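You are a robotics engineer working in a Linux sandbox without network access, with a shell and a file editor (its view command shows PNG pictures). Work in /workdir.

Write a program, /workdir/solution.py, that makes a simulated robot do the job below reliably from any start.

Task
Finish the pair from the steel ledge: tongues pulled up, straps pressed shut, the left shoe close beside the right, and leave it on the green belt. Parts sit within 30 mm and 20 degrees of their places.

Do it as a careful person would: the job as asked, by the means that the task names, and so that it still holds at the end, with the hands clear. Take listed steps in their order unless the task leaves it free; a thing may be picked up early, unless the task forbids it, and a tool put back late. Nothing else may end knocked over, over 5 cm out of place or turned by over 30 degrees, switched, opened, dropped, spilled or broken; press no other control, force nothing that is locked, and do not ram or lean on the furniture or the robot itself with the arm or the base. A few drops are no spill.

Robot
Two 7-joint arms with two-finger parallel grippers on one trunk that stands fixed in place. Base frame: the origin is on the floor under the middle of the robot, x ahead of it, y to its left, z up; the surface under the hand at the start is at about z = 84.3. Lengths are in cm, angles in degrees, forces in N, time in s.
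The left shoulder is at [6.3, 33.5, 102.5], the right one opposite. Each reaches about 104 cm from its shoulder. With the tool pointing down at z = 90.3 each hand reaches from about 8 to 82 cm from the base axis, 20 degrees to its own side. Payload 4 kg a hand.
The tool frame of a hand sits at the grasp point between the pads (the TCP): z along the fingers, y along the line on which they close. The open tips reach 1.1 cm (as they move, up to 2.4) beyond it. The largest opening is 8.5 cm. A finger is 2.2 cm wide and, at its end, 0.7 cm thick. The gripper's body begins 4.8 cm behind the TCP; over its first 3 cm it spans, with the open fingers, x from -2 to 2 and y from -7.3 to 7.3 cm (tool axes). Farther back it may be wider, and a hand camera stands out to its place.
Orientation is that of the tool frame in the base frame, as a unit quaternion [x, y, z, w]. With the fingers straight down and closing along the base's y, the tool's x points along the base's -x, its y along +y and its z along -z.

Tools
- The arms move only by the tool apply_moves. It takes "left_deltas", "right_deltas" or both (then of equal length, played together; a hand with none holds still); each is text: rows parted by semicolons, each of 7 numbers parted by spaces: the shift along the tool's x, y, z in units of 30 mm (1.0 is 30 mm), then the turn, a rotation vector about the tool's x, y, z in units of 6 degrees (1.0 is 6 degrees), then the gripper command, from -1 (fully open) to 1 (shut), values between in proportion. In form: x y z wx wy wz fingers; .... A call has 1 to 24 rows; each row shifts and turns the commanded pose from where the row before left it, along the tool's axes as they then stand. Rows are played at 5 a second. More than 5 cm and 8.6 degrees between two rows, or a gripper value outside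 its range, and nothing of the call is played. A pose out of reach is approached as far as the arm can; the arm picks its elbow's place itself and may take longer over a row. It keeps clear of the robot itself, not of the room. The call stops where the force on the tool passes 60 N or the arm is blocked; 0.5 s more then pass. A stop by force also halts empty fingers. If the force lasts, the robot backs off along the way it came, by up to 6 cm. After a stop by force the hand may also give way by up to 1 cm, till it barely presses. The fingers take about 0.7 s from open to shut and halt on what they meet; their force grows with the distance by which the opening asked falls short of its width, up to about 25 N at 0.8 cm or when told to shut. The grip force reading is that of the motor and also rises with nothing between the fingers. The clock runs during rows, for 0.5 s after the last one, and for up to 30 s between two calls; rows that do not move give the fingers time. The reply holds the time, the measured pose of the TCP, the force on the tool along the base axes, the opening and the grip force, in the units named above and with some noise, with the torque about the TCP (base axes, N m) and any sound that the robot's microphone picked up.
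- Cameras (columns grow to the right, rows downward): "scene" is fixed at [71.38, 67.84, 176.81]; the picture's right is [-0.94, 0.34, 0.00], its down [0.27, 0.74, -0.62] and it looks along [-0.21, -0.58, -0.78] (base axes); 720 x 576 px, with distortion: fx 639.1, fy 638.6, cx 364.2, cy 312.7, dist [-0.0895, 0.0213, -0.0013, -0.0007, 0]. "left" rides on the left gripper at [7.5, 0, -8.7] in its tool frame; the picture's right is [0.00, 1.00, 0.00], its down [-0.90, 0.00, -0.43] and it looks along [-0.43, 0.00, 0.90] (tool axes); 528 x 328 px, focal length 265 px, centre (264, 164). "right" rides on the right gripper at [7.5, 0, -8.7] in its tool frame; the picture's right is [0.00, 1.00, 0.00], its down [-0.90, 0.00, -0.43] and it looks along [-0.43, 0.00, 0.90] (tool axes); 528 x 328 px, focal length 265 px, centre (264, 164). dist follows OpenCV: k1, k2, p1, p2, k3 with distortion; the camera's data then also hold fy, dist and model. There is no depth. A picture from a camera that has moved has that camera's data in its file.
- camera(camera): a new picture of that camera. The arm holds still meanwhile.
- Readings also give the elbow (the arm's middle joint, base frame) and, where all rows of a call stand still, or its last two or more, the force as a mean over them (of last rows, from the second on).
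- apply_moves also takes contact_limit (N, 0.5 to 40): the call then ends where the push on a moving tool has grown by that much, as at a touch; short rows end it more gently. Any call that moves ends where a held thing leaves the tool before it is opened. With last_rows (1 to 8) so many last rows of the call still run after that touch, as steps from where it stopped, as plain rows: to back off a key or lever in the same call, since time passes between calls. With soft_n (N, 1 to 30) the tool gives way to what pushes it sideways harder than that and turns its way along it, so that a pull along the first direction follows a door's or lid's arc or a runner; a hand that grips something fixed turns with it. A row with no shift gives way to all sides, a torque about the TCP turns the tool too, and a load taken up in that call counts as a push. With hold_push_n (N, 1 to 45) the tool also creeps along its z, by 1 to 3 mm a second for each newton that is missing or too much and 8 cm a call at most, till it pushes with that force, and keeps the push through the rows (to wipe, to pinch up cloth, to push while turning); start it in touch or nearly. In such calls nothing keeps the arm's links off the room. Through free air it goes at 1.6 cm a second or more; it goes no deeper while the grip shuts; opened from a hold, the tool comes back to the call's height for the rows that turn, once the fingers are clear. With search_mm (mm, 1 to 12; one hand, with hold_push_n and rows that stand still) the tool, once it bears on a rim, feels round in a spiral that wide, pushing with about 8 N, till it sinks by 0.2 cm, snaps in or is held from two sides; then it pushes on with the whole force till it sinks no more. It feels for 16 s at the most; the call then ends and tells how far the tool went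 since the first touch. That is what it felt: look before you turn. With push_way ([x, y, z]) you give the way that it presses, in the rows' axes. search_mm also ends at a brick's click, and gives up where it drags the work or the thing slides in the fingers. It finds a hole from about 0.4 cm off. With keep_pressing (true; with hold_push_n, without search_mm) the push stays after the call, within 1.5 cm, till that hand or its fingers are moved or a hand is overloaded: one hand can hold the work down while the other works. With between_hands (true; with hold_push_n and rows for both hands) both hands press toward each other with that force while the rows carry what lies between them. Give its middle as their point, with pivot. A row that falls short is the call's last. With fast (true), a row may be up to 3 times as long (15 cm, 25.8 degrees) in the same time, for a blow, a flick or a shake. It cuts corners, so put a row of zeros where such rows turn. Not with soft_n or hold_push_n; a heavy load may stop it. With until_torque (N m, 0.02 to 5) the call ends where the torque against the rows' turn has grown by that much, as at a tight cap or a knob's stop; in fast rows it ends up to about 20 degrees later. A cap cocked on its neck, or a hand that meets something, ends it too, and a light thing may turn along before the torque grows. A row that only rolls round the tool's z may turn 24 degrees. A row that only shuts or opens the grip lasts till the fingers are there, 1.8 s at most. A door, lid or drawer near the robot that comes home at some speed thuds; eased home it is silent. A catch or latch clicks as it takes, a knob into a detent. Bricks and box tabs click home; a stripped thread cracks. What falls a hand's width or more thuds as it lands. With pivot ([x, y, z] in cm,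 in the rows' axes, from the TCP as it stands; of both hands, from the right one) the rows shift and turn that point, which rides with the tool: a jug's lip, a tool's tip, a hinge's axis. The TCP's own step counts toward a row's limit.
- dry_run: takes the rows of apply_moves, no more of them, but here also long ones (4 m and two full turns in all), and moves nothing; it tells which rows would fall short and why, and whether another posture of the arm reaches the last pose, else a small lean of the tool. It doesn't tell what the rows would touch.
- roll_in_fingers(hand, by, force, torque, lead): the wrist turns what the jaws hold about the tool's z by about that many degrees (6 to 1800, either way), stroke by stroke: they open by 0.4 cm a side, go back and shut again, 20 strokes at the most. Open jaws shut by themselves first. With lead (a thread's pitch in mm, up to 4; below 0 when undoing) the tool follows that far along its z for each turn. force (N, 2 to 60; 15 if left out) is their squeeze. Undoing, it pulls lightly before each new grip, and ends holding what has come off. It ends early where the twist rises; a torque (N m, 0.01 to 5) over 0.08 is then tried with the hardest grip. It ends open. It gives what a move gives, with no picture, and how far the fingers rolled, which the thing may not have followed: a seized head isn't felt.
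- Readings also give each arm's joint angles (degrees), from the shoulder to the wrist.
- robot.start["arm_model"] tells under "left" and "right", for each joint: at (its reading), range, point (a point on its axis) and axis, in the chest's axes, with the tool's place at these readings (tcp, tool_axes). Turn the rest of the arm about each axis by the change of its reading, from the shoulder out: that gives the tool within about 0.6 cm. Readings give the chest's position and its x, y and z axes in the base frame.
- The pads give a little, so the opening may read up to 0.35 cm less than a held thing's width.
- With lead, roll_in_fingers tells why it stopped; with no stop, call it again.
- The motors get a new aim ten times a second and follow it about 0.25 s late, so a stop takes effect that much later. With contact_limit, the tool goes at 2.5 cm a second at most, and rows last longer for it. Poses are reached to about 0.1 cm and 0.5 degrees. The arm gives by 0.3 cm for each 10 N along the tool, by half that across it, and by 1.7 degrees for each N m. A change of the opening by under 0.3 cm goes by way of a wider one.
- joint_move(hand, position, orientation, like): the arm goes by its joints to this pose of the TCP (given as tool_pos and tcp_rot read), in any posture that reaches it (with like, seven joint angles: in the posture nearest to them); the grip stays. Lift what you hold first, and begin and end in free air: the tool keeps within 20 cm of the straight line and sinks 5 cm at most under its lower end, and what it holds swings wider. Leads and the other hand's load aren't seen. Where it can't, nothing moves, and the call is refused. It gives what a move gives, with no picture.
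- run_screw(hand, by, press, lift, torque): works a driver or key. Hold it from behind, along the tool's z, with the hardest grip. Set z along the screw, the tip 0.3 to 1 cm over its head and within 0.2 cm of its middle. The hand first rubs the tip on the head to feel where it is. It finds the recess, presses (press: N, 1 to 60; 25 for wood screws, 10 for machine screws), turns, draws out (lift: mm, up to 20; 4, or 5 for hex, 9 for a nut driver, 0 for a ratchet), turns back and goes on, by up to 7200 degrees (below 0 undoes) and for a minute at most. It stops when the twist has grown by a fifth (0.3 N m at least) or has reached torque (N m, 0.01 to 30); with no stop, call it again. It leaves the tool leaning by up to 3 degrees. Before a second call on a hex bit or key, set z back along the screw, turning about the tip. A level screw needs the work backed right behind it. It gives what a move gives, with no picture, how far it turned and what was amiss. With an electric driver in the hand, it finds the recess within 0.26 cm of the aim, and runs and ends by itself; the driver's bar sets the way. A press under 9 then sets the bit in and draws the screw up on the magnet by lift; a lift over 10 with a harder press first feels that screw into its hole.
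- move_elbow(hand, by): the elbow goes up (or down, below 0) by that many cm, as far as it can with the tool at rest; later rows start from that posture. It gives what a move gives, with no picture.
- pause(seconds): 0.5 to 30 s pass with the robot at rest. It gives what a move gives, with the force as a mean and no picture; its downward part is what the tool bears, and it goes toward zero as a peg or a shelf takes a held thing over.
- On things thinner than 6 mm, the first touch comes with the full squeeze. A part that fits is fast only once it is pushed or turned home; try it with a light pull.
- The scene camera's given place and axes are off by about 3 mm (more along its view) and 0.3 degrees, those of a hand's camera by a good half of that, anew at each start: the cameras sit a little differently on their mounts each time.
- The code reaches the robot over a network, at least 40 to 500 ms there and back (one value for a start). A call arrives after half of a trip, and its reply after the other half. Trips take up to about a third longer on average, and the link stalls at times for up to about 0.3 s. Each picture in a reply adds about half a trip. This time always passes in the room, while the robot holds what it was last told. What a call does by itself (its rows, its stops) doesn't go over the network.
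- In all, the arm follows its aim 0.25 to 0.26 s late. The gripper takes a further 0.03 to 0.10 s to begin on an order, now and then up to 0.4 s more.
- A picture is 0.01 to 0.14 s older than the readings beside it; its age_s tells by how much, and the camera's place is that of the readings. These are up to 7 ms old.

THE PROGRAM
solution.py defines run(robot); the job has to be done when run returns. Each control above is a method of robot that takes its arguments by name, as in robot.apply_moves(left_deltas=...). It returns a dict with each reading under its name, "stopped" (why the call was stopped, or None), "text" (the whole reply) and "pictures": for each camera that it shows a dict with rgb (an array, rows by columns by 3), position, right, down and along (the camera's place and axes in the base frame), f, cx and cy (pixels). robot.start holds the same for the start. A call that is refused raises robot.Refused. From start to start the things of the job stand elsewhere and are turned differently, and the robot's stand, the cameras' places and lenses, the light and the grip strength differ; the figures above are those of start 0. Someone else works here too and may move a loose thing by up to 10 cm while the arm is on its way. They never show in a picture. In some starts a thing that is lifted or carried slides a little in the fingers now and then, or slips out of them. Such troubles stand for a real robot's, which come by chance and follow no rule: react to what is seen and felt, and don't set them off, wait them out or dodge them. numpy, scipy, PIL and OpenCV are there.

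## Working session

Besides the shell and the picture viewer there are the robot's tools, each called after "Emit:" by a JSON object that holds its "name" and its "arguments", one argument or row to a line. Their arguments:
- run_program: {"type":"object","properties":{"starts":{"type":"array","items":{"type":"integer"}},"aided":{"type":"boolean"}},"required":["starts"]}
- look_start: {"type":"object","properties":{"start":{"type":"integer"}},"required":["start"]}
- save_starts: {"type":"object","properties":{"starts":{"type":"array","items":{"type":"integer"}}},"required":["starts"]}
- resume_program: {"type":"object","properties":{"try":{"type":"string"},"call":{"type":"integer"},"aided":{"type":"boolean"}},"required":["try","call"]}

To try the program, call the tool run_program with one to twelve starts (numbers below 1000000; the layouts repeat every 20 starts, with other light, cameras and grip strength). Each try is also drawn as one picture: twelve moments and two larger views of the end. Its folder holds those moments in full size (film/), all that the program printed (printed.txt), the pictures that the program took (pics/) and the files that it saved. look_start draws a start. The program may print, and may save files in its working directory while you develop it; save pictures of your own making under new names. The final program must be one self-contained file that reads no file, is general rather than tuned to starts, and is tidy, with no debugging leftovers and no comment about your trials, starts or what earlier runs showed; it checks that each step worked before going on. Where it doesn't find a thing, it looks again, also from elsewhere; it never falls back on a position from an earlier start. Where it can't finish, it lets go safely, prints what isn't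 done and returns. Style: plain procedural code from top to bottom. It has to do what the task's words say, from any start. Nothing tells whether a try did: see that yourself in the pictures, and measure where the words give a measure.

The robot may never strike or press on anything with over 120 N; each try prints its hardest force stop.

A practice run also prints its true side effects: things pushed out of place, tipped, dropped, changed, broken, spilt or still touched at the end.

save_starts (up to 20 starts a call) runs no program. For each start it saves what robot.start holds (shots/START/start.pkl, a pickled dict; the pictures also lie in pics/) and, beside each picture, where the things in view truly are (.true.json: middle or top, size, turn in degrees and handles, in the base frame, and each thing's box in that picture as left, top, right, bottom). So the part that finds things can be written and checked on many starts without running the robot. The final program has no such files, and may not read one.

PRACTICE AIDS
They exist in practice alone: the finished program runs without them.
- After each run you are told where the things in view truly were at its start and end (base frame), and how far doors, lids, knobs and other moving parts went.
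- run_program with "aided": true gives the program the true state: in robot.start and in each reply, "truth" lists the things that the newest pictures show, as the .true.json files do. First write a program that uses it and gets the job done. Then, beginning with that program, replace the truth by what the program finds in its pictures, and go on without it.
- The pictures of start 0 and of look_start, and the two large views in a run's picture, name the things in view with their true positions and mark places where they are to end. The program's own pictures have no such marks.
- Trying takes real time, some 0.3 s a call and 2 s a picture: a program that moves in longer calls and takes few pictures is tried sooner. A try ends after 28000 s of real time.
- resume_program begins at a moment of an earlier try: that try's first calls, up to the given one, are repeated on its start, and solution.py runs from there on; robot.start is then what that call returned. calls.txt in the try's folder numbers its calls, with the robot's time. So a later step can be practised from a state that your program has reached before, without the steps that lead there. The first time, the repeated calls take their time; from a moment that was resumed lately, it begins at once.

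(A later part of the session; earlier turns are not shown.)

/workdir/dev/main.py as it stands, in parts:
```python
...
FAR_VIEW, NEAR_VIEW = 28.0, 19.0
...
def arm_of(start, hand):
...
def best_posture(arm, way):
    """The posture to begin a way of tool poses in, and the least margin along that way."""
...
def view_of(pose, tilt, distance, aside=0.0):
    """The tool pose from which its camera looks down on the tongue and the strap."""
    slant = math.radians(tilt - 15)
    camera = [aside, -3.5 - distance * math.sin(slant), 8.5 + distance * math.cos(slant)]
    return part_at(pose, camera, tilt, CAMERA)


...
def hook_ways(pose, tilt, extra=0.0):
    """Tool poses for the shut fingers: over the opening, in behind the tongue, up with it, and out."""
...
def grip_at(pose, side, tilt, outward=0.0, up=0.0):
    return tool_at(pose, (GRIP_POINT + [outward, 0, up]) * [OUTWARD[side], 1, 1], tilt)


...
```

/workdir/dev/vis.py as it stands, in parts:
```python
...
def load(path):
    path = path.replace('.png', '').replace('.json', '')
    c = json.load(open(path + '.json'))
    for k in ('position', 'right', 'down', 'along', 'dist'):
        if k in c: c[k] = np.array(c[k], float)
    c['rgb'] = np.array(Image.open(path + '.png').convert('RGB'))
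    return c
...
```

```bash
cd /workdir && cat runs/008_start0/log.txt | cut -c1-220; cat dev/bundle.py | head -40; cat dev/vis.py | head -40
```

```text
    belt_edge_in 45.0
    shoes_in [(0.98, [33.6, -6.71, 85.0, 156.46]), (0.92, [36.77, 25.96, 85.0, 38.62])]
    shoes_in []
    shoes_in [(0.94, [33.84, -6.83, 85.0, 156.42]), (0.91, [37.0, 25.92, 85.0, 38.25]), (0.79, [65.52, 48.69, 84.3, -96.77])]
>> pull_tongue [None]
1 apply_moves right t3 [48.4, -24.71, 108.02] F[0.6, -0.2, -0.7] w8.54 g0  
      true L [37.0, 26.0, 89.7] 38.0 t0 T-55.0 S[7.6, 28.8, 32.0] | R [33.7, -6.6, 89.7] 156.0 t0 T-55.0 S[2.7, 11.0, 20.0]
2 joint_move right t6 [30.11, -53.13, 114.72] F[-0.7, -0.9, -0.8] w8.54 g0 [-45, 0, -5, 87, 0, 92, 150] 
3 joint_move left t10 [38.15, 3.85, 110.01] F[0.0, 0.7, 0.1] w8.52 g0 [2, 16, -30, 84, -16, 77, 85] 
4 camera left 
    shoes_in [(0.95, [33.88, -6.71, 85.0, 156.14])]
5 apply_moves left t12 [37.96, 2.29, 101.24] F[0.4, -0.1, 0.9] w8.52 g0  
6 dry_run left every row is in reach
7 camera left 
    shoes_in [(0.83, [33.9, -6.74, 85.0, 156.3])]
    approach ('left', 25.0, None)
    label_strength left open 0.0
    label_strength right open 55.1
    tongue_angle -58.0
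8 apply_moves left t15 [36.66, -0.18, 97.7] F[0.4, 0.2, 0.3] w0.02 g20  
9 apply_moves left t19 [36.07, -1.9, 92.03] F[-0.6, -1.3, -0.2] w0.02 g20  
10 apply_moves left t22 [35.79, -2.73, 94.97] F[0.5, 0.9, -0.8] w0.02 g15  
      true L [37.0, 26.0, 89.7] 38.0 t0 T-55.0 S[7.6, 28.8, 32.0] | R [33.6, -7.2, 90.1] 156.0 t5 T-19.3 S[2.9, 10.8, 19.8]
11 apply_moves left t25 [36.62, -0.2, 99.02] F[-0.2, 0.3, 0.1] w0.02 g20  
      true L [37.0, 26.0, 89.7] 38.0 t0 T-55.0 S[7.6, 28.8, 32.0] | R [33.7, -6.8, 89.7] 156.0 t0 T2.8 S[2.4, 10.8, 19.7]
12 apply_moves left t26 [37.87, 2.29, 101.22] F[-0.6, -0.6, -0.7] w8.52 g0  
13 camera left 
    shoes_in [(0.83, [33.88, -6.87, 85.0, 155.77])]
    tongue_angle 2.0
<< pull_tongue L [37.0, 26.0, 89.7] 38.0 t0 T-55.0 S[7.6, 28.8, 32.0] | R [33.7, -6.8, 89.7] 156.0 t0 T2.8 S[2.4, 10.8, 19.7]
>> pull_tongue [None]
14 apply_moves left t28 [37.97, 2.32, 107.92] F[-0.2, 0.2, -1.0] w8.52 g0  
15 joint_move left t31 [30.05, 53.14, 114.71] F[-1.0, 0.3, 0.4] w8.52 g0 [-37, 0, 3, 88, 0, 91, 87] 
16 joint_move right t36 [43.92, 17.01, 109.96] F[0.0, -0.4, -0.9] w8.54 g0 [33, 47, -28, 33, -3, 96, 75] 
17 camera right 
    shoes_in [(0.91, [36.8, 25.93, 85.0, 38.59])]
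18 apply_moves right t38 [43.02, 18.07, 101.2] F[0.6, -0.7, -0.9] w8.54 g0  
19 dry_run right every row is in reach
20 camera right 
    shoes_in [(0.68, [36.75, 26.07, 85.0, 38.5])]
    approach ('right', 25.0, None)
    label_strength left open 49.3
    label_strength right open 0.0
    tongue_angle -51.0
21 apply_moves right t42 [41.16, 20.45, 97.74] F[0.1, 0.3, 0.4] w0.01 g18  
22 apply_moves right t45 [40.11, 21.93, 92.04] F[0.2, 0.4, -0.2] w0.01 g18  
23 apply_moves right t49 [39.47, 22.66, 94.94] F[0.6, -1.5, -0.1] w0.01 g15  
      true L [36.6, 26.3, 89.8] 37.0 t1 T6.6 S[7.5, 28.6, 31.6] | R [33.7, -6.8, 89.7] 156.0 t0 T2.8 S[2.4, 10.8, 19.7]
24 apply_moves right t51 [41.18, 20.64, 99.06] F[-0.3, 0.4, -0.3] w0.01 g18  
      true L [36.7, 26.2, 89.7] 37.0 t0 T10.7 S[7.3, 28.5, 31.6] | R [33.7, -6.8, 89.7] 156.0 t0 T2.8 S[2.4, 10.8, 19.7]
25 apply_moves right t53 [42.9, 18.22, 101.18] F[-0.1, 0.1, 0.6] w8.53 g0  
26 camera right 
    shoes_in [(0.69, [36.5, 26.24, 85.0, 37.11])]
    tongue_angle 5.0
<< pull_tongue L [36.7, 26.2, 89.7] 37.0 t0 T10.7 S[7.3, 28.5, 31.6] | R [33.7, -6.8, 89.7] 156.0 t0 T2.8 S[2.4, 10.8, 19.7]
>> press_strap ['left']
27 apply_moves right t55 [42.55, 18.25, 110.7] F[-0.1, 0.6, -0.1] w8.53 g0  
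28 camera right 
    shoes_in [(0.82, [36.52, 26.15, 85.0, 37.24])]
29 apply_moves right t57 [42.14, 18.76, 101.61] F[-0.4, 0.5, -0.7] w8.53 g0  
30 dry_run right every row is in reach
31 camera right 
    shoes_in [(0.68, [36.54, 26.26, 85.0, 36.85])]
    approach ('right', 20.0, None)
32 apply_moves right t60 [35.93, 25.12, 96.68] F[0.1, -0.5, -0.4] w8.53 g0  
33 apply_moves right t63 [36.72, 25.48, 90.79] F[0.6, -0.6, 0.4] w8.53 g0  
      true L [36.7, 26.2, 89.7] 37.0 t0 T10.7 S[-0.5, 6.1, 11.6] | R [33.7, -6.8, 89.7] 156.0 t0 T2.8 S[2.4, 10.8, 19.7]
34 apply_moves right t65 [36.7, 25.5, 90.84] F[0.3, -2.0, 0.3] w7.10 g24  
      true L [36.6, 26.2, 89.7] 37.0 t0 T10.7 S[0.2, 1.1, -3.0] | R [33.7, -6.8, 89.7] 156.0 t0 T2.8 S[2.4, 10.8, 19.7]
35 apply_moves right t67 [36.7, 25.51, 90.84] F[0.5, 0.0, 0.0] w8.51 g0  
      true L [36.6, 26.2, 89.7] 37.0 t0 T10.7 S[0.1, 1.2, -2.6] | R [33.7, -6.8, 89.7] 156.0 t0 T2.8 S[2.4, 10.8, 19.7]
36 apply_moves right t69 [36.67, 25.53, 100.05] F[0.3, -0.1, -0.1] w8.51 g0  
37 apply_moves right t70 [38.78, 16.49, 101.69] F[-0.5, -0.3, -0.4] w8.51 g0  
38 camera right 
    shoes_in [(0.75, [36.35, 26.23, 85.0, 36.48])]
    label_strength left shut 37.1
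    label_strength left open 0.0
<< press_strap L [36.6, 26.2, 89.7] 37.0 t0 T10.7 S[0.1, 1.2, -2.6] | R [33.7, -6.8, 89.7] 156.0 t0 T2.8 S[2.4, 10.8, 19.7]
>> press_strap ['right']
39 apply_moves right t73 [38.8, 16.44, 107.9] F[-0.1, -0.4, -0.5] w8.51 g0  
40 joint_move right t77 [30.1, -53.11, 114.71] F[0.9, -0.5, 0.1] w8.51 g0 [-32, 0, 7, 88, 0, 92, 72] 
41 joint_move left t80 [37.95, 2.16, 110.67] F[0.1, -0.2, 0.1] w8.52 g0 [8, 17, -30, 80, -10, 80, 78] 
42 camera left 
    shoes_in [(0.9, [33.91, -6.88, 85.0, 156.0])]
43 apply_moves left t82 [37.72, 1.62, 101.7] F[-0.2, 0.1, 0.5] w8.52 g0  
44 dry_run left every row is in reach
45 camera left 
    shoes_in [(0.89, [33.89, -6.89, 85.0, 155.91])]
    approach ('left', 20.0, None)
46 apply_moves left t84 [33.1, -5.88, 96.73] F[-0.6, -0.3, -0.1] w8.52 g0  
47 apply_moves left t88 [33.88, -5.97, 90.63] F[0.2, -0.6, -0.4] w8.52 g0  
      true L [36.6, 26.2, 89.7] 37.0 t0 T10.7 S[0.1, 1.2, -2.6] | R [33.7, -6.8, 89.7] 156.0 t0 T2.8 S[0.3, 1.6, 11.6]
48 apply_moves left t91 [33.86, -5.98, 90.71] F[0.4, -0.7, 3.0] w7.20 g24  
      true L [36.6, 26.2, 89.7] 37.0 t0 T10.7 S[0.1, 1.2, -2.6] | R [33.9, -6.8, 89.7] 156.0 t0 T2.8 S[-1.1, 2.0, 0.3]
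49 apply_moves left t92 [33.89, -5.99, 90.6] F[-0.4, 0.1, -0.3] w8.55 g0  
      true L [36.6, 26.2, 89.7] 37.0 t0 T10.7 S[0.1, 1.2, -2.6] | R [33.9, -6.8, 89.7] 156.0 t0 T2.8 S[-0.3, -0.9, 5.1]
50 apply_moves left t94 [33.89, -5.99, 100.03] F[0.4, 0.6, -0.5] w8.55 g0  
51 apply_moves left t96 [34.14, 3.14, 101.76] F[-0.1, -0.9, -0.3] w8.55 g0  
52 camera left 
    shoes_in [(0.89, [34.09, -7.03, 85.0, 157.11])]
    label_strength right shut 37.2
    label_strength right open 0.0
<< press_strap L [36.6, 26.2, 89.7] 37.0 t0 T10.7 S[0.1, 1.2, -2.6] | R [33.9, -6.8, 89.7] 156.0 t0 T2.8 S[-0.3, -0.9, 5.1]
53 camera scene 
    shoes_in [(0.96, [33.75, -6.9, 85.0, 156.29]), (0.87, [36.31, 26.08, 85.0, 37.94])]
>> carry ['right']
54 apply_moves left t99 [37.9, 2.19, 110.65] F[-0.1, -0.1, 0.1] w8.55 g0  
55 camera left 
    shoes_in [(0.94, [34.06, -6.95, 85.0, 156.42])]
56 apply_moves left t101 [37.75, 1.53, 101.62] F[0.7, 0.2, -0.4] w8.55 g0  
57 dry_run left every row is in reach
58 camera left 
    shoes_in [(0.89, [34.04, -6.97, 85.0, 156.37])]
    approach ('left', 20.0, (10.0, 2.0, [[34.1, -7.0, 85.0, 157.1], [49.8, -6.0, 84.3, 213.6], [49.8, -6.0, 84.3, 213.6], [65.5, -5.0, 84.3, 270.0]]))
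59 apply_moves left t104 [34.02, -6.1, 96.65] F[-0.1, -0.5, -0.6] w8.55 g0  
60 apply_moves left t107 [33.88, -6.18, 90.69] F[-0.6, -0.2, 0.2] w8.55 g0  
61 apply_moves left t110 [33.93, -6.23, 90.77] F[0.9, -0.1, 0.4] w7.20 g25  
      true L [36.6, 26.2, 89.7] 37.0 t0 T10.7 S[0.1, 1.2, -2.6] | R [34.1, -6.9, 89.7] 157.0 t0 T2.8 S[-1.0, 1.8, 0.4]
62 apply_moves left t111 [33.95, -6.14, 92.66] F[0.3, 0.2, -1.7] w7.20 g24  
      true L [36.6, 26.2, 89.7] 37.0 t0 T10.7 S[0.1, 1.2, -2.6] | R [34.1, -6.8, 91.6] 156.0 t0 T2.8 S[-1.0, 1.8, 0.4]
63 apply_moves left t116 [64.85, -5.43, 92.78] F[0.6, -0.2, -2.2] w7.20 g24  
      true L [36.6, 26.2, 89.7] 37.0 t0 T10.7 S[0.1, 1.2, -2.6] | R [65.4, -5.1, 91.7] -90.0 t0 T2.8 S[-1.0, 1.8, 0.4]
64 apply_moves left t118 [64.8, -5.42, 92.73] F[0.0, -0.8, -1.5] w7.20 g24  
      true L [36.6, 26.2, 89.7] 37.0 t0 T10.7 S[0.1, 1.2, -2.6] | R [65.4, -5.1, 91.6] -90.0 t0 T2.8 S[-1.0, 1.8, 0.4]
65 apply_moves left t121 [64.81, -5.53, 90.08] F[0.4, -0.1, 0.8] w7.20 g24  !! stopped in row 12 (left hand): the force on the tool changed by as much as was asked; the commanded pose now lies on the row's line, as far a
      true L [36.6, 26.2, 89.7] 37.0 t0 T10.7 S[0.1, 1.2, -2.6] | R [65.4, -5.1, 89.0] -90.0 t0 T2.8 S[-1.0, 1.8, 0.5]
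66 apply_moves left t122 [64.81, -5.53, 90.08] F[-0.5, -0.7, 0.5] w8.50 g0  
      true L [36.6, 26.2, 89.7] 37.0 t0 T10.7 S[0.1, 1.2, -2.6] | R [65.4, -5.1, 89.0] -90.0 t0 T2.8 S[-0.3, -0.9, 5.1]
67 apply_moves left t124 [64.82, -5.42, 99.99] F[0.3, 0.3, 0.0] w8.50 g0  
68 apply_moves left t126 [55.48, -9.01, 100.46] F[-0.3, -0.7, -0.3] w8.50 g0  
69 camera left 
    shoes_in [(0.94, [65.4, -5.07, 84.3, -89.93])]
<< carry L [36.6, 26.2, 89.7] 37.0 t0 T10.7 S[0.1, 1.2, -2.6] | R [65.4, -5.1, 89.0] -90.0 t0 T2.8 S[-0.3, -0.9, 5.1]
70 camera scene 
    shoes_in [(0.85, [36.32, 26.08, 85.0, 37.92]), (0.85, [65.26, -4.91, 84.3, -90.15])]
>> carry ['left']
71 apply_moves left t129 [55.44, -9.14, 107.99] F[0.5, 0.7, -0.3] w8.50 g0  
72 joint_move left t135 [42.29, 18.21, 110.61] F[0.6, 0.0, -0.7] w8.50 g0 [47, 25, 31, 69, -1, 105, -142] 
73 camera left 
    shoes_in [(0.97, [36.54, 26.1, 85.0, 37.09])]
74 apply_moves left t137 [42.11, 18.75, 101.62] F[-0.3, -0.4, 0.2] w8.50 g0  
75 dry_run left every row is in reach
76 camera left 
    shoes_in [(0.83, [36.53, 26.11, 85.0, 37.25])]
    approach ('left', 20.0, (10.0, 2.0, [[36.4, 26.2, 85.0, 36.5], [50.9, 15.6, 84.3, -26.7], [50.9, 15.6, 84.3, -26.7], [65.4, 4.9, 84.3, -89.9]]))
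77 apply_moves left t140 [36.66, 25.2, 96.8] F[-0.5, 0.2, -0.3] w8.50 g0  
78 apply_moves left t143 [36.74, 25.44, 90.64] F[0.4, 1.3, -0.6] w8.50 g0  
79 apply_moves left t146 [36.78, 25.42, 90.72] F[-0.6, -0.3, -0.7] w7.12 g25  
      true L [36.6, 26.2, 89.7] 37.0 t0 T10.7 S[0.2, 1.0, -3.0] | R [65.4, -5.1, 89.0] -90.0 t0 T2.8 S[-0.3, -0.9, 5.1]
80 apply_moves left t147 [36.61, 25.37, 92.66] F[-0.1, -0.1, -1.2] w7.12 g24  
      true L [36.4, 26.1, 91.6] 37.0 t0 T10.7 S[0.2, 0.9, -2.9] | R [65.4, -5.1, 89.0] -90.0 t0 T2.8 S[-0.3, -0.9, 5.1]
81 apply_moves left t153 [58.73, 9.09, 92.47] F[0.0, 0.0, -1.6] w7.12 g25  
      true L [59.5, 9.1, 91.4] -65.0 t1 T10.7 S[0.2, 0.9, -2.9] | R [65.4, -5.1, 89.0] -90.0 t0 T2.8 S[-0.3, -0.9, 5.1]
82 apply_moves left t155 [64.66, 5.15, 92.44] F[0.2, -0.9, -2.1] w7.12 g24  
      true L [65.4, 4.8, 91.4] -90.0 t1 T10.7 S[0.2, 1.0, -2.9] | R [65.4, -5.1, 89.0] -90.0 t0 T2.8 S[-0.3, -0.9, 5.1]
83 apply_moves left t158 [64.7, 5.25, 90.02] F[0.3, 0.5, 0.4] w7.12 g24  !! stopped in row 12 (left hand): the force on the tool changed by as much as was asked; the commanded pose now lies on the row's line, as far alon
      true L [65.4, 4.9, 89.0] -90.0 t0 T10.7 S[0.2, 1.0, -2.9] | R [65.4, -5.1, 89.0] -90.0 t0 T2.8 S[-0.3, -0.9, 5.1]
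84 apply_moves left t160 [64.7, 5.24, 90.02] F[-0.4, 1.1, 0.6] w8.52 g0  
      true L [65.4, 4.9, 89.0] -90.0 t0 T10.7 S[0.1, 1.2, -2.6] | R [65.4, -5.1, 89.0] -90.0 t0 T2.8 S[-0.3, -0.9, 5.1]
85 apply_moves left t161 [64.61, 5.22, 100.15] F[-0.5, -0.5, -0.5] w8.52 g0  
86 apply_moves left t163 [55.58, 8.79, 100.33] F[0.3, 0.0, 0.5] w8.52 g0  
87 camera left 
    shoes_in [(0.87, [65.45, 4.86, 84.3, -90.62]), (0.74, [65.4, -5.01, 84.3, -89.55])]
<< carry L [65.4, 4.9, 89.0] -90.0 t0 T10.7 S[0.1, 1.2, -2.6] | R [65.4, -5.1, 89.0] -90.0 t0 T2.8 S[-0.3, -0.9, 5.1]
>> check ['left']
88 apply_moves left t166 [53.98, 4.96, 109.37] F[0.0, 0.0, -0.3] w8.52 g0  
89 camera left 
    shoes_in [(0.91, [65.43, 4.91, 84.3, -90.02]), (0.77, [65.45, -5.06, 84.3, -90.29])]
90 apply_moves left t168 [55.39, 4.96, 100.49] F[0.4, 0.4, -0.6] w8.52 g0  
91 dry_run REFUSED deltas must be text of numbers, spaces and semicolons
92 apply_moves left t170 [55.46, 4.88, 108.01] F[0.5, 0.3, -0.1] w8.52 g0  
cpu 6.577171183
import sys; sys.path.insert(0,'dev')
from vis import load, glob, Image
exec(open('dev/lib0.py').read()); exec(open('dev/see.py').read())
from scipy.optimize import least_squares
def truth(s):
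    th={t['name']:t for c in ('scene','left','right') for t in json.load(open(f'shots/{s}/pics/000_{c}.true.json'))['things']}
    return {k:np.array([*th[k+' shoe of junior size']['centre'][:2],85.0,th[k+' shoe of junior size']['yaw']]) for k in ('left','right')}
if __name__=='__main__':
    obs=[]
    for f in sorted(glob.glob('runs/003_start3/pics/*_left.png'))[1:]: obs.append((prepared(load(f)),truth(3)['left'],'left',3))
    for s in range(20):
        for c in ('left','right'):
            pic=prepared(load(f'shots/{s}/pics/000_{c}'))
            for k,p in truth(s).items():
                if in_view(pic,collar_outline(pic,p)[0]).all() and fit_collar(pic,p)[1]>0.5: obs.append((pic,p,k,s*2+100+(c=='left')))
    print(len(obs))
    half=COLLAR_HALF.copy(); groups=sorted({(o[2],o[3]) for o in obs}); off=np.zeros((len(groups),4))
    for it in range(4):
        col=collar_curve(half); E=[]
        for pic,p,k,g in obs:
            E.append(collar_edges(pic,p+off[groups.index((k,g))],0.45 if it==0 else 0.25,col))
        def res(v):
            h=v[:40].reshape(10,4).copy(); h[-1,0]=0; o=v[40:].reshape(-1,4); col=collar_curve(h); r=[]
            for (pic,p,k,g),(seen,out,found,scale) in zip(obs,E):
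                r.append((((collar_outline(pic,p+o[groups.index((k,g))],col)[0]-seen)*out).sum(-1)*found)/0.5)
            r.append((o/[0.17,0.17,0.15,0.35]).ravel()*2); r.append((np.diff(h[:,3],2)/0.01)); r.append(np.diff(h[:,2],3)/0.2); r.append((h-COLLAR_HALF).ravel()/[1,0.25,1,0.1][0]*np.tile([1,8,1,150],10))
            return np.concatenate(r)
        v=least_squares(res,np.concatenate([half.ravel(),off.ravel()]),loss='soft_l1',max_nfev=6).x
        half=v[:40].reshape(10,4); half[-1,0]=0; off=v[40:].reshape(-1,4)
    print(repr(half.round(2)))
    COLLAR=collar_curve(half)
    for k in ('left','right'):
        D=[]
        for pic,p,kk,g in obs:
            if kk!=k: continue
            q,sc=fit_collar(pic,p); d=Rz(-p[3]).apply((q-p)[:3]); D.append([d[0],d[1],q[3]-p[3],sc])
        D=np.array(D); print(k,len(D),D.mean(0).round(2),D.std(0).round(2)); 
        if k=='left': print(D[:9].round(2))
import json, numpy as np, cv2, glob, os
from PIL import Image
def load(path):
    path = path.replace('.png', '').replace('.json', '')
    c = json.load(open(path + '.json'))
    for k in ('position', 'right', 'down', 'along', 'dist'):
        if k in c: c[k] = np.array(c[k], float)
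    c['rgb'] = np.array(Image.open(path + '.png').convert('RGB'))
    return c
def project(c, P):
    d = np.asarray(P, float) - c['position']
    z = d @ c['along']; x = d @ c['right'] / z; y = d @ c['down'] / z
    if 'dist' in c:
        k1, k2, p1, p2, k3 = c['dist']; r2 = x*x + y*y
        s = 1 + r2*(k1 + r2*(k2 + r2*k3))
        x, y = x*s + 2*p1*x*y + p2*(r2 + 2*x*x), y*s + p1*(r2 + 2*y*y) + 2*p2*x*y
    return np.stack([c['cx'] + c['f']*x, c['cy'] + c.get('fy', c['f'])*y], -1)
def toworld(pose, P, z0=85.0):
    x, y, yaw = pose[:3]; a = np.radians(yaw); P = np.asarray(P, float)
    return np.stack([x + P[..., 0]*np.cos(a) - P[..., 1]*np.sin(a), y + P[..., 0]*np.sin(a) + P[..., 1]*np.cos(a), z0 + P[..., 2]], -1)
def slice_img(c, pose, kind, level, k=30, z0=85.0):
    if kind == 'z':
        ys, xs = np.meshgrid(np.arange(-13, 13, 1/k), np.arange(-8, 8, 1/k))
        P = np.stack([xs, ys, np.full_like(xs, level)], -1); o = (13, 8)
    else:
        ys, zs = np.meshgrid(np.arange(-13, 13, 1/k), np.arange(13, -3, -1/k))
        P = np.stack([np.full_like(ys, level), ys, zs], -1); o = (13, 13)
    uv = project(c, toworld(pose, P, z0)).astype(np.float32) - 0.5
    im = cv2.remap(c['rgb'], uv[..., 0], uv[..., 1], cv2.INTER_CUBIC)
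    im = (255*(im/255.)**0.6).astype(np.uint8)
    for i in range(26):
        for j in range(16):
            cv2.circle(im, (i*k, j*k), 2 if (i-o[0]) % 5 == 0 or (j-o[1]) % 5 == 0 else 1, (0, 255, 255) if i == o[0] or j == o[1] else (255, 255, 0), -1)
    return im
```

```bash
cd /workdir && ls runs/008_start0 runs/008_start0/film; cat all_truth.txt | head -60; cat shots/0/pics/000_scene.true.json | head -c 3500
```

```text
runs/008_start0:
calls.txt
film
film.png
log.txt
pics
printed.txt
solution.py

runs/008_start0/film:
00_0s.png
01_12s.png
02_31s.png
03_45s.png
04_57s.png
05_77s.png
06_88s.png
07_104s.png
08_117s.png
09_127s.png
10_153s.png
11_170s.png
--- 0
   green belt {'top': [70.0, -5.0, 84.3], 'size': [84.0, 44.0], 'yaw': -90.0}
   left shoe of junior size {'centre': [37.0, 26.0, 89.7], 'size': [8.6, 21.6, 9.4], 'yaw': 38.0, 'tilt': 0, 'foot_top_z': [85.0, 94.4]}
   left shoe strap {'centre': [33.0, 23.2, 93.2], 'handles': [[32.2, 22.4, 93.0]], 'axis': [-0.6, 0.74, -0.29], 'pivot': [33.9, 24.1, 93.4], 'now': 32.0, 'shut_open': [0.0, 57.0]}
   left shoe strap middle {'centre': [34.8, 24.9, 93.5], 'axis': [-0.54, 0.71, -0.46], 'pivot': [35.8, 25.5, 93.4], 'now': 28.8, 'shut_open': [0.0, 54.0]}
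   left shoe strap root {'centre': [37.0, 26.4, 93.2], 'axis': [-0.57, 0.69, -0.44], 'pivot': [38.2, 27.2, 93.0], 'now': 7.6, 'shut_open': [0.0, 33.0]}
   left shoe tongue {'centre': [38.3, 24.5, 92.2], 'handles': [[38.8, 23.8, 92.2]], 'axis': [-0.78, -0.62, 0.0], 'pivot': [37.6, 25.4, 93.1], 'now': -55.0, 'shut_open': [0.0, -55.0]}
   paper wad[33.2, -8.1, 88.5] {'centre': [33.2, -8.1, 88.5], 'size': [5.0, 12.4, 2.7], 'yaw': 157.0, 'tilt': 2, 'foot_top_z': [86.8, 90.1]}
   paper wad[35.9, 27.3, 88.5] {'centre': [35.9, 27.3, 88.5], 'size': [5.0, 12.4, 2.7], 'yaw': 38.0, 'tilt': 2, 'foot_top_z': [86.8, 90.1]}
   right shoe of junior size {'centre': [33.7, -6.6, 89.7], 'size': [8.6, 21.6, 9.4], 'yaw': 156.0, 'tilt': 0, 'foot_top_z': [85.0, 94.4]}
   right shoe strap {'centre': [29.9, -4.3, 91.5], 'handles': [[29.4, -3.7, 90.8]], 'axis': [0.45, 0.83, 0.31], 'pivot': [30.6, -5.1, 92.3], 'now': 20.0, 'shut_open': [0.0, 45.0]}
   right shoe strap middle {'centre': [31.5, -5.7, 92.9], 'axis': [0.34, 0.82, 0.45], 'pivot': [32.5, -6.3, 93.2], 'now': 11.0, 'shut_open': [0.0, 36.0]}
   right shoe strap root {'centre': [33.9, -6.9, 93.1], 'axis': [0.38, 0.81, 0.44], 'pivot': [35.2, -7.4, 93.0], 'now': 2.7, 'shut_open': [0.0, 28.0]}
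   right shoe tongue {'centre': [34.6, -4.8, 92.2], 'handles': [[34.9, -4.0, 92.2]], 'axis': [0.92, -0.4, 0.0], 'pivot': [34.2, -5.8, 93.1], 'now': -55.0, 'shut_open': [0.0, -55.0]}
--- 1
   finished right shoe strap {'centre': [74.2, 50.5, 89.9], 'handles': [[73.8, 50.4, 88.9]], 'axis': [-0.92, 0.19, 0.34], 'pivot': [74.8, 50.8, 91.0], 'now': 0.1, 'shut_open': [0.0, 47.0]}
   finished right shoe strap middle {'centre': [75.2, 51.6, 91.8], 'axis': [-0.89, 0.06, 0.45], 'pivot': [75.5, 52.7, 92.3], 'now': -0.0, 'shut_open': [0.0, 45.0]}
   finished right shoe tongue {'centre': [73.2, 54.2, 92.8], 'handles': [[72.7, 54.2, 93.5]], 'axis': [0.09, 1.0, 0.0], 'pivot': [74.6, 54.1, 92.4], 'now': -0.0, 'shut_open': [0.0, -55.0]}
   green belt {'top': [80.0, 0.0, 84.3], 'size': [84.0, 44.0], 'yaw': -90.0}
   left shoe of junior size {'centre': [42.0, 33.0, 89.7], 'size': [8.6, 21.6, 9.4], 'yaw': 145.0, 'tilt': 0, 'foot_top_z': [85.0, 94.4]}
   left shoe strap {'centre': [45.9, 30.0, 93.2], 'handles': [[46.9, 29.5, 93.0]], 'axis': [-0.53, -0.8, -0.29], 'pivot': [44.7, 30.6, 93.4], 'now': 32.0, 'shut_open': [0.0, 57.0]}
   left shoe strap middle {'centre': [43.7, 31.3, 93.5], 'axis': [-0.52, -0.72, -0.46], 'pivot': [42.8, 32.1, 93.4], 'now': 28.8, 'shut_open': [0.0, 54.0]}
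   left shoe strap root {'centre': [41.6, 33.0, 93.2], 'axis': [-0.49, -0.75, -0.44], 'pivot': [40.5, 33.9, 93.0], 'now': 7.6, 'shut_open': [0.0, 33.0]}
   left shoe tongue {'centre': [43.1, 34.7, 92.2], 'handles': [[43.6, 35.4, 92.2]], 'axis': [0.82, -0.57, 0.0], 'pivot': [42.4, 33.8, 93.1], 'now': -55.0, 'shut_open': [0.0, -55.0]}
   paper wad[41.1, 31.7, 88.5] {'centre': [41.1, 31.7, 88.5], 'size': [5.0, 12.4, 2.7], 'yaw': 146.0, 'tilt': 2, 'foot_top_z': [86.8, 90.1]}
   paper wad[47.0, 10.4, 88.5] {'centre': [47.0, 10.4, 88.5], 'size': [5.0, 12.4, 2.7], 'yaw': 58.0, 'tilt': 2, 'foot_top_z': [86.8, 90.1]}
   right shoe of junior size {'centre': [48.4, 9.6, 89.7], 'size': [8.6, 21.6, 9.4], 'yaw': 57.0, 'tilt': 0, 'foot_top_z': [85.0, 94.4]}
   right shoe strap {'centre': [51.3, 13.0, 91.5], 'handles': [[52.0, 13.5, 90.8]], 'axis': [0.75, -0.58, 0.31], 'pivot': [50.4, 12.4, 92.3], 'now': 20.0, 'shut_open': [0.0, 45.0]}
   right shoe strap middle {'centre': [49.7, 11.7, 92.9], 'axis': [0.76, -0.47, 0.45], 'pivot': [48.9, 10.8, 93.2], 'now': 11.0, 'shut_open': [0.0, 36.0]}
   right shoe strap root {'centre': [48.1, 9.5, 93.1], 'axis': [0.74, -0.5, 0.44], 'pivot': [47.4, 8.3, 93.0], 'now': 2.7, 'shut_open': [0.0, 28.0]}
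   right shoe tongue {'centre': [50.1, 8.5, 92.2], 'handles': [[50.8, 8.0, 92.2]], 'axis': [-0.54, -0.84, 0.0], 'pivot': [49.1, 9.1, 93.1], 'now': -55.0, 'shut_open': [0.0, -55.0]}
--- 2
   finished right shoe strap {'centre': [69.2, 40.5, 89.9], 'handles': [[68.8, 40.4, 88.9]], 'axis': [-0.92, 0.19, 0.34], 'pivot': [69.8, 40.8, 91.0], 'now': 0.1, 'shut_open': [0.0, 47.0]}
   finished right shoe strap middle {'centre': [70.2, 41.6, 91.8], 'axis': [-0.89, 0.06, 0.45], 'pivot': [70.5, 42.7, 92.3], 'now': -0.0, 'shut_open': [0.0, 45.0]}
   finished right shoe tongue {'centre': [68.2, 44.2, 92.8], 'handles': [[67.7, 44.2, 93.5]], 'axis': [0.09, 1.0, 0.0], 'pivot': [69.6, 44.1, 92.4], 'now': -0.0, 'shut_open': [0.0, -55.0]}
   green belt {'top': [75.0, -10.0, 84.3], 'size': [84.0, 44.0], 'yaw': -90.0}
   left shoe of junior size {'centre': [44.6, 24.6, 89.7], 'size': [8.6, 21.6, 9.4], 'yaw': -108.0, 'tilt': 0, 'foot_top_z': [85.0, 94.4]}
   left shoe strap {'centre': [46.4, 29.2, 93.2], 'handles': [[46.6, 30.2, 93.0]], 'axis': [0.91, -0.29, -0.29], 'pivot': [46.1, 27.9, 93.4], 'now': 32.0, 'shut_open': [0.0, 57.0]}
   left shoe strap middle {'centre': [45.8, 26.7, 93.5], 'axis': [0.84, -0.3, -0.46], 'pivot': [45.3, 25.6, 93.4], 'now': 28.8, 'shut_open': [0.0, 54.0]}
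   left shoe strap root {'centre': [44.7, 24.2, 93.2], 'axis': [0.86, -0.26, -0.44], 'pivot': [44.2, 22.9, 93.0], 'now': 7.6, 'shut_open': [0.0, 33.0]}
   left shoe tongue {'centre': [42.7, 25.1, 92.2], 'handles': [[41.8, 25.4, 92.2]], 'axis': [0.31, 0.95, 0.0], 'pivot': [43.7, 24.8, 93.1], 'now': -55.0, 'shut_open': [0.0, -55.0]}
   paper wad[39.7, -9.9, 88.5] {'centre': [39.7, -9.9, 88.5], 'size': [5.0, 12.4, 2.7], 'yaw': 50.0, 'tilt': 2, 'foot_top_z': [86.8, 90.1]}
   paper wad[46.1, 24.1, 88.5] {'centre': [46.1, 24.1, 88.5], 'size': [5.0, 12.4, 2.7], 'yaw': -108.0, 'tilt': 2, 'foot_top_z': [86.8, 90.1]}
   right shoe of junior size {'centre': [41.0, -10.8, 89.7], 'size': [8.6, 21.6, 9.4], 'yaw': 49.0, 'tilt': 0, 'foot_top_z': [85.0, 94.4]}
   right shoe strap {'centre': [44.3, -7.8, 91.5], 'handles': [[45.1, -7.5, 90.8]], 'axis': [0.66, -0.68, 0.31], 'pivot': [43.4, -8.3, 92.3], 'now': 20.0, 'shut_open': [0.0, 45.0]}
   right shoe strap middle {'centre': [42.5, -8.9, 92.9], 'axis': [0.68, -0.57, 0.45], 'pivot': [41.6, -9.7, 93.2], 'now': 11.0, 'shut_open': [0.0, 36.0]}
   right shoe strap root {'centre': [40.7, -10.9, 93.1], 'axis': [0.66, -0.6, 0.44], 'pivot': [39.8, -12.0, 93.0], 'now': 2.7, 'shut_open': [0.0, 28.0]}
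   right shoe tongue {'centre': [42.5, -12.2, 92.2], 'handles': [[43.1, -12.7, 92.2]], 'axis': [-0.66, -0.75, 0.0], 'pivot': [41.6, -11.4, 93.1], 'now': -55.0, 'shut_open': [0.0, -55.0]}
--- 3
   finished right shoe strap {'centre': [74.2, 40.5, 89.9], 'handles': [[73.8, 40.4, 88.9]], 'axis': [-0.92, 0.19, 0.34], 'pivot': [74.8, 40.8, 91.0], 'now': 0.1, 'shut_open': [0.0, 47.0]}
   finished right shoe strap middle {'centre': [75.2, 41.6, 91.8], 'axis': [-0.89, 0.06, 0.45], 'pivot': [75.5, 42.7, 92.3], 'now': -0.0, 'shut_open': [0.0, 45.0]}
   finished right shoe tongue {'centre': [73.2, 44.2, 92.8], 'handles': [[72.7, 44.2, 93.5]], 'axis': [0.09, 1.0, 0.0], 'pivot': [74.6, 44.1, 92.4], 'now': -0.0, 'shut_open': [0.0, -55.0]}
   green belt {'top': [80.0, -10.0, 84.3], 'size': [84.0, 44.0], 'yaw': -90.0}
   left shoe of junior size {'centre': [48.7, 21.0, 89.7], 'size': [8.6, 21.6, 9.4], 'yaw': -97.0, 'tilt': 0, 'foot_top_z': [85.0, 94.4]}
   left shoe strap {'centre': [49.5, 25.9, 93.2], 'handles': [[49.5, 27.0, 93.0]], 'axis': [0.95, -0.1, -0.29], 'pivot': [49.5, 24.6, 93.4], 'now': 32.0, 'shut_open': [0.0, 57.0]}
   left shoe strap middle {'centre': [49.4, 23.4, 93.5], 'axis': [0.88, -0.12, -0.46], 'pivot': [49.2, 22.2, 93.4], 'now': 28.8, 'shut_open': [0.0, 54.0]}
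   left shoe strap root {'centre': [48.9, 20.7, 93.2], 'axis': [0.89, -0.09, -0.44], 'pivot': [48.6, 19.3, 93.0], 'now': 7.6, 'shut_open': [0.0, 33.0]}
   left shoe tongue {'centre': [46.7, 21.2, 92.2], 'handles': [[45.8, 21.3, 92.2]], 'axis': [0.12, 0.99, 0.0], 'pivot': [47.8, 21.1, 93.1], 'now': -55.0, 'shut_open': [0.0, -55.0]}
   paper wad[50.3, 20.9, 88.5] {'centre': [50.3, 20.9, 88.5], 'size': [5.0, 12.4, 2.7], 'yaw': -97.0, 'tilt': 2, 'foot_top_z': [86.8, 90.1]}
   paper wad[55.1, -1.8, 88.4] {'centre': [55.1, -1.8, 88.4], 'size': [5.0, 12.4, 2.7], 'yaw': -70.0, 'tilt': 2, 'foot_top_z': [86.8, 90.1]}
{"time_s": 0.0, "things": [{"name": "green belt", "top": [70.0, -5.0, 84.3], "size": [84.0, 44.0], "yaw": -90.0}, {"name": "left shoe of junior size", "centre": [37.0, 26.0, 89.7], "size": [8.6, 21.6, 9.4], "yaw": 38.0, "tilt": 0, "foot_top_z": [85.0, 94.4], "box": [416, 353, 540, 455]}, {"name": "right shoe of junior size", "centre": [33.7, -6.6, 89.7], "size": [8.6, 21.6, 9.4], "yaw": 156.0, "tilt": 0, "foot_top_z": [85.0, 94.4], "box": [394, 220, 438, 312]}, {"name": "left shoe strap", "centre": [33.0, 23.2, 93.2], "handles": [[32.2, 22.4, 93.0]], "moves": "turns", "axis": [-0.6, 0.74, -0.29], "pivot": [33.9, 24.1, 93.4], "now": 32.0, "shut_open": [0.0, 57.0], "box": [488, 358, 505, 376]}, {"name": "right shoe strap root", "centre": [33.9, -6.9, 93.1], "moves": "turns", "axis": [0.38, 0.81, 0.44], "pivot": [35.2, -7.4, 93.0], "now": 2.7, "shut_open": [0.0, 28.0], "box": [409, 238, 425, 244]}, {"name": "left shoe strap middle", "centre": [34.8, 24.9, 93.5], "moves": "turns", "axis": [-0.54, 0.71, -0.46], "pivot": [35.8, 25.5, 93.4], "now": 28.8, "shut_open": [0.0, 54.0], "box": [483, 368, 502, 388]}, {"name": "left shoe strap root", "centre": [37.0, 26.4, 93.2], "moves":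 "turns", "axis": [-0.57, 0.69, -0.44], "pivot": [38.2, 27.2, 93.0], "now": 7.6, "shut_open": [0.0, 33.0], "box": [473, 378, 494, 403]}, {"name": "left shoe tongue", "centre": [38.3, 24.5, 92.2], "handles": [[38.8, 23.8, 92.2]], "moves": "turns", "axis": [-0.78, -0.62, 0.0], "pivot": [37.6, 25.4, 93.1], "now": -55.0, "shut_open": [0.0, -55.0], "box": [460, 379, 480, 393]}, {"name": "right shoe tongue", "centre": [34.6, -4.8, 92.2], "handles": [[34.9, -4.0, 92.2]], "moves": "turns", "axis": [0.92, -0.4, 0.0], "pivot": [34.2, -5.8, 93.1], "now": -55.0, "shut_open": [0.0, -55.0], "box": [406, 244, 429, 264]}, {"name": "right shoe strap middle", "centre": [31.5, -5.7, 92.9], "moves": "turns", "axis": [0.34, 0.82, 0.45], "pivot": [32.5, -6.3, 93.2], "now": 11.0, "shut_open": [0.0, 36.0], "box": [425, 239, 437, 250]}, {"name": "paper wad", "centre": [33.2, -8.1, 88.5], "size": [5.0, 12.4, 2.7], "yaw": 157.0, "tilt": 2, "foot_top_z": [86.8, 90.1], "box": [406, 260, 429, 275]}, {"name": "right shoe strap", "centre": [29.9, -4.3, 91.5], "handles": [[29.4, -3.7, 90.8]], "moves": "turns", "axis": [0.45, 0.83, 0.31], "pivot": [30.6, -5.1, 92.3], "now": 20.0, "shut_open": [0.0, 45.0], "box": [436, 243, 447, 259]}, {"name": "paper wad", "centre": [35.9, 27.3, 88.5], "size": [5.0, 12.4, 2.7], "yaw": 38.0, "tilt": 2, "foot_top_z": [86.8, 90.1]}]}
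```

View /workdir/start0/pics/000_scene.png

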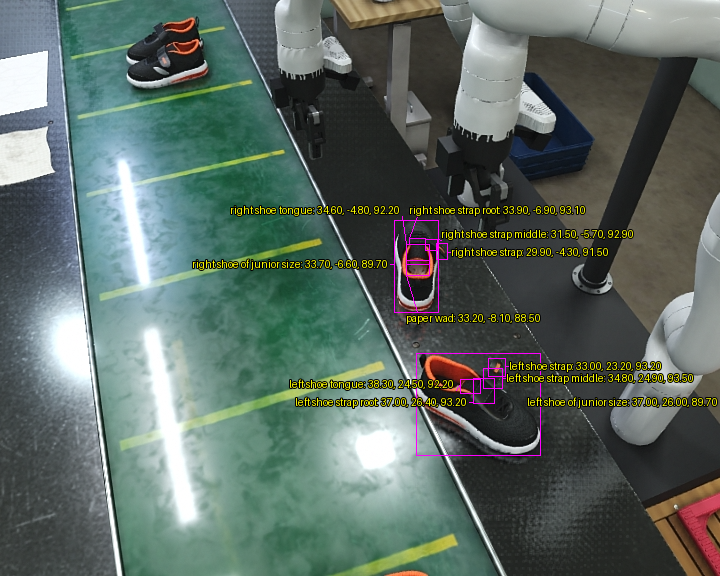

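```bash
cd /workdir && nproc && cat > dev/feas.py <<'EOF'
import sys, pickle, json, numpy as np
exec(open('dev/main.py').read())
def truth(s):
    th={t['name']:t for c in ('scene','left','right') for t in json.load(open(f'shots/{s}/pics/000_{c}.true.json'))['things']}
    return {k:np.array([*th[k+' shoe of junior size']['centre'][:2],85.0,th[k+' shoe of junior size']['yaw']]) for k in ('left','right')}, th['green belt']['top']
def one(s):
    st=pickle.load(open(f'shots/{s}/start.pkl','rb'))
    arms={h:arm_of(st,h) for h in ('left','right')}
    T,belt=truth(s); out=[]
    for k,p in T.items():
        def m(way): return '%3.0f/%3.0f'%tuple(best_posture(arms[h],way)[1] for h in arms)
        hk=[]
        for tilt in (25,20,15):
            over,down,pull,_=hook_ways(p,tilt); hk.append(m([over,down[-1],pull[-1]]))
        vw=[m([view_of(p,t,FAR_VIEW),view_of(p,t,NEAR_VIEW)]) for t in (25,15,5)]
        out.append('%2d %-5s %-26s belt %.0f hook %s  view %s grip %s'%(s,k,p[[0,1,3]].tolist(),belt[0],' '.join(hk),' '.join(vw), m([grip_at(p,k,0,0.7,6),grip_at(p,k,0)])))
    return '\n'.join(out)
if __name__=='__main__':
    from multiprocessing import Pool
    for r in Pool(4).map(one,range(20)): print(r)
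EOF
time python3 dev/feas.py
```

```text
2
 0 left  [37.0, 26.0, 38.0]         belt 70 hook  30/ 43  32/ 40  32/ 36  view   6/ 20  16/  8  25/ -1 grip  24/ 26
 0 right [33.7, -6.6, 156.0]        belt 70 hook  41/ 18  42/ 25  44/ 25  view  39/ -1  35/  7  29/ 21 grip  51/ 24
 1 left  [42.0, 33.0, 145.0]        belt 80 hook  32/ -1  36/ -1  41/ -1  view   8/ -1  17/ -1  25/ -1 grip  32/ -1
 1 right [48.4, 9.6, 57.0]          belt 80 hook  -1/ 15   5/ 19  14/ 23  view  -1/ -1  -1/ -1   7/ -1 grip  23/ 35
 2 left  [44.6, 24.6, -108.0]       belt 75 hook   6/ 28  11/ 26  16/ 23  view  13/ -1  25/ -1  36/ -1 grip  36/ -1
 2 right [41.0, -10.8, 49.0]        belt 75 hook  -1/ 37  -1/ 40  -1/ 43  view  -1/ 13  -1/ 19  -1/ 25 grip  24/ 42
 3 left  [48.7, 21.0, -97.0]        belt 80 hook  14/ 46  19/ 42  24/ 38  view  19/ 24  31/  9  35/ -1 grip  45/ -1
 3 right [53.7, -2.5, -71.0]        belt 80 hook  58/ 35  55/ 40  51/ 46  view  36/ 37  29/ 46  19/ 28 grip  37/ 42
 4 left  [36.6, 10.3, 147.0]        belt 65 hook  39/ -1  39/ -1  38/  4  view  25/ -1  28/ -1  29/ -1 grip  35/ 19
 4 right [30.1, -14.8, -59.0]       belt 65 hook  -1/ -1   9/ -1  21/  4  view  -1/ -1  12/ 12  16/ 25 grip  44/ 21
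 5 left  [37.4, 20.9, -117.0]       belt 65 hook  -1/ 11   4/ 23   8/ 29  view  -1/ -1  18/ -1  29/ -1 grip  26/ 31
 5 right [29.6, 2.5, -78.0]         belt 65 hook  18/ 18  29/ 26  30/ 29  view   2/  2  32/ 32  31/ 33 grip  36/ 42
 6 left  [33.0, 28.8, -21.0]        belt 70 hook  19/ 55  18/ 61  18/ 60  view  24/ 54  28/ 40  30/ 13 grip  16/ 23
 6 right [43.2, -1.7, 129.0]        belt 70 hook  34/ -1  36/  4  38/ 12  view   8/ -1  14/ -1  19/  6 grip  48/ 23
 7 left  [38.4, 26.6, 151.0]        belt 65 hook  41/ -1  40/ -1  38/ -1  view  17/ -1  22/ -1  28/ -1 grip  27/  0
 7 right [30.7, -0.2, 134.0]        belt 65 hook  43/ 10  43/ 17  42/ 23  view  27/ -1  28/ -1  28/ 15 grip  40/ 28
 8 left  [27.1, 19.9, 165.0]        belt 65 hook  14/ -1  14/ -1  14/ -1  view  24/ -1  27/ -1  28/ -1 grip  14/ 18
 8 right [32.7, -1.1, -101.0]       belt 65 hook  23/ 31  26/ 32  29/ 34  view  15/ 15  38/ 33  33/ 31 grip  44/ 40
 9 left  [44.8, 22.8, 89.0]         belt 75 hook  13/ -1  20/ -1  24/ -1  view  -1/ -1   2/ -1  18/ -1 grip  26/ 20
 9 right [36.3, 3.4, 155.0]         belt 75 hook  37/  0  38/ 10  39/ 18  view  32/ -1  32/ -1  30/ 11 grip  41/ 23
10 left  [45.0, 20.1, -58.0]        belt 80 hook  24/ 55  26/ 61  28/ 58  view  33/ 55  37/ 38  33/ 15 grip  39/ 26
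10 right [45.0, -10.8, -126.0]      belt 80 hook  38/ 38  44/ 39  50/ 41  view  40/ 31  45/ 32  27/ 29 grip  39/ 46
11 left  [40.2, 19.8, -117.0]       belt 75 hook   3/ 23   7/ 30  12/ 30  view   6/ -1  21/ -1  32/ -1 grip  31/ 30
11 right [40.0, -13.4, 116.0]       belt 75 hook  22/ 11  26/ 18  28/ 21  view  -1/ -1  -1/  1   6/ 16 grip  41/ 24
12 left  [40.3, 35.3, -13.0]        belt 75 hook  26/ 61  26/ 52  26/ 42  view  28/ 52  30/ 23  31/ -1 grip  27/ -1
12 right [44.0, 6.8, -61.0]         belt 75 hook  39/ 33  41/ 38  42/ 43  view  31/ 36  32/ 45  29/ 30 grip  50/ 44
13 left  [51.8, 29.5, -109.0]       belt 80 hook  17/ -1  22/ -1  27/ -1  view  22/ -1  34/ -1  34/ -1 grip  48/ -1
13 right [43.9, 3.4, -13.0]         belt 80 hook  24/ 34  29/ 38  34/ 42  view  -1/ 38   8/ 43  18/ 30 grip  49/ 46
14 left  [27.1, 33.7, -31.0]        belt 65 hook   5/ 31   5/ 28   5/ 27  view  19/ 41  20/ 30  22/ -1 grip   7/ -1
14 right [25.9, 8.3, -1.0]          belt 65 hook  25/ 20  25/ 25  25/ 29  view   6/ 26  16/ 36  25/ 34 grip  25/ 48
15 left  [37.5, 22.4, 90.0]         belt 65 hook  23/ -1  27/ -1  30/ -1  view  -1/ -1  11/ -1  22/ -1 grip  28/ 31
15 right [27.0, -1.2, 40.0]         belt 65 hook  11/ 32  18/ 33  24/ 33  view  -1/ 31   1/ 31  16/ 31 grip  27/ 35
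16 left  [53.0, 30.1, 11.0]         belt 80 hook  33/ 27  36/ 14  39/ -1  view   8/ -1  15/ -1  21/ -1 grip  51/ -1
16 right [50.1, -2.8, -140.0]       belt 80 hook  35/ 41  40/ 42  46/ 43  view  37/ 17  46/ 19  28/ 19 grip  42/ 46
17 left  [40.7, 22.7, 37.0]         belt 70 hook  25/ 41  30/ 39  33/ 36  view  -1/ 17  12/  7  23/ -1 grip  31/ 29
17 right [43.6, -5.4, 115.0]        belt 70 hook  21/  1  25/ 10  29/ 18  view  -1/ -1  -1/ -1  11/ 10 grip  45/ 27
18 left  [38.4, 22.8, -130.0]       belt 70 hook   2/ -1   6/ -1  10/ 10  view  12/ -1  21/ -1  30/ -1 grip  27/ 26
18 right [43.3, -10.1, -138.0]      belt 70 hook  35/ 44  40/ 45  46/ 45  view  36/ 24  47/ 27  29/ 28 grip  42/ 44
19 left  [45.6, 18.7, -172.0]       belt 75 hook  32/ -1  33/ -1  35/ -1  view  35/ -1  34/ -1  31/ -1 grip  42/ 24
19 right [38.9, -7.5, -84.0]        belt 75 hook  46/ 16  48/ 20  51/ 24  view  33/ 24  32/ 33  26/ 34 grip  46/ 40
real	0m15.221s
user	0m28.138s
sys	0m0.758s
```

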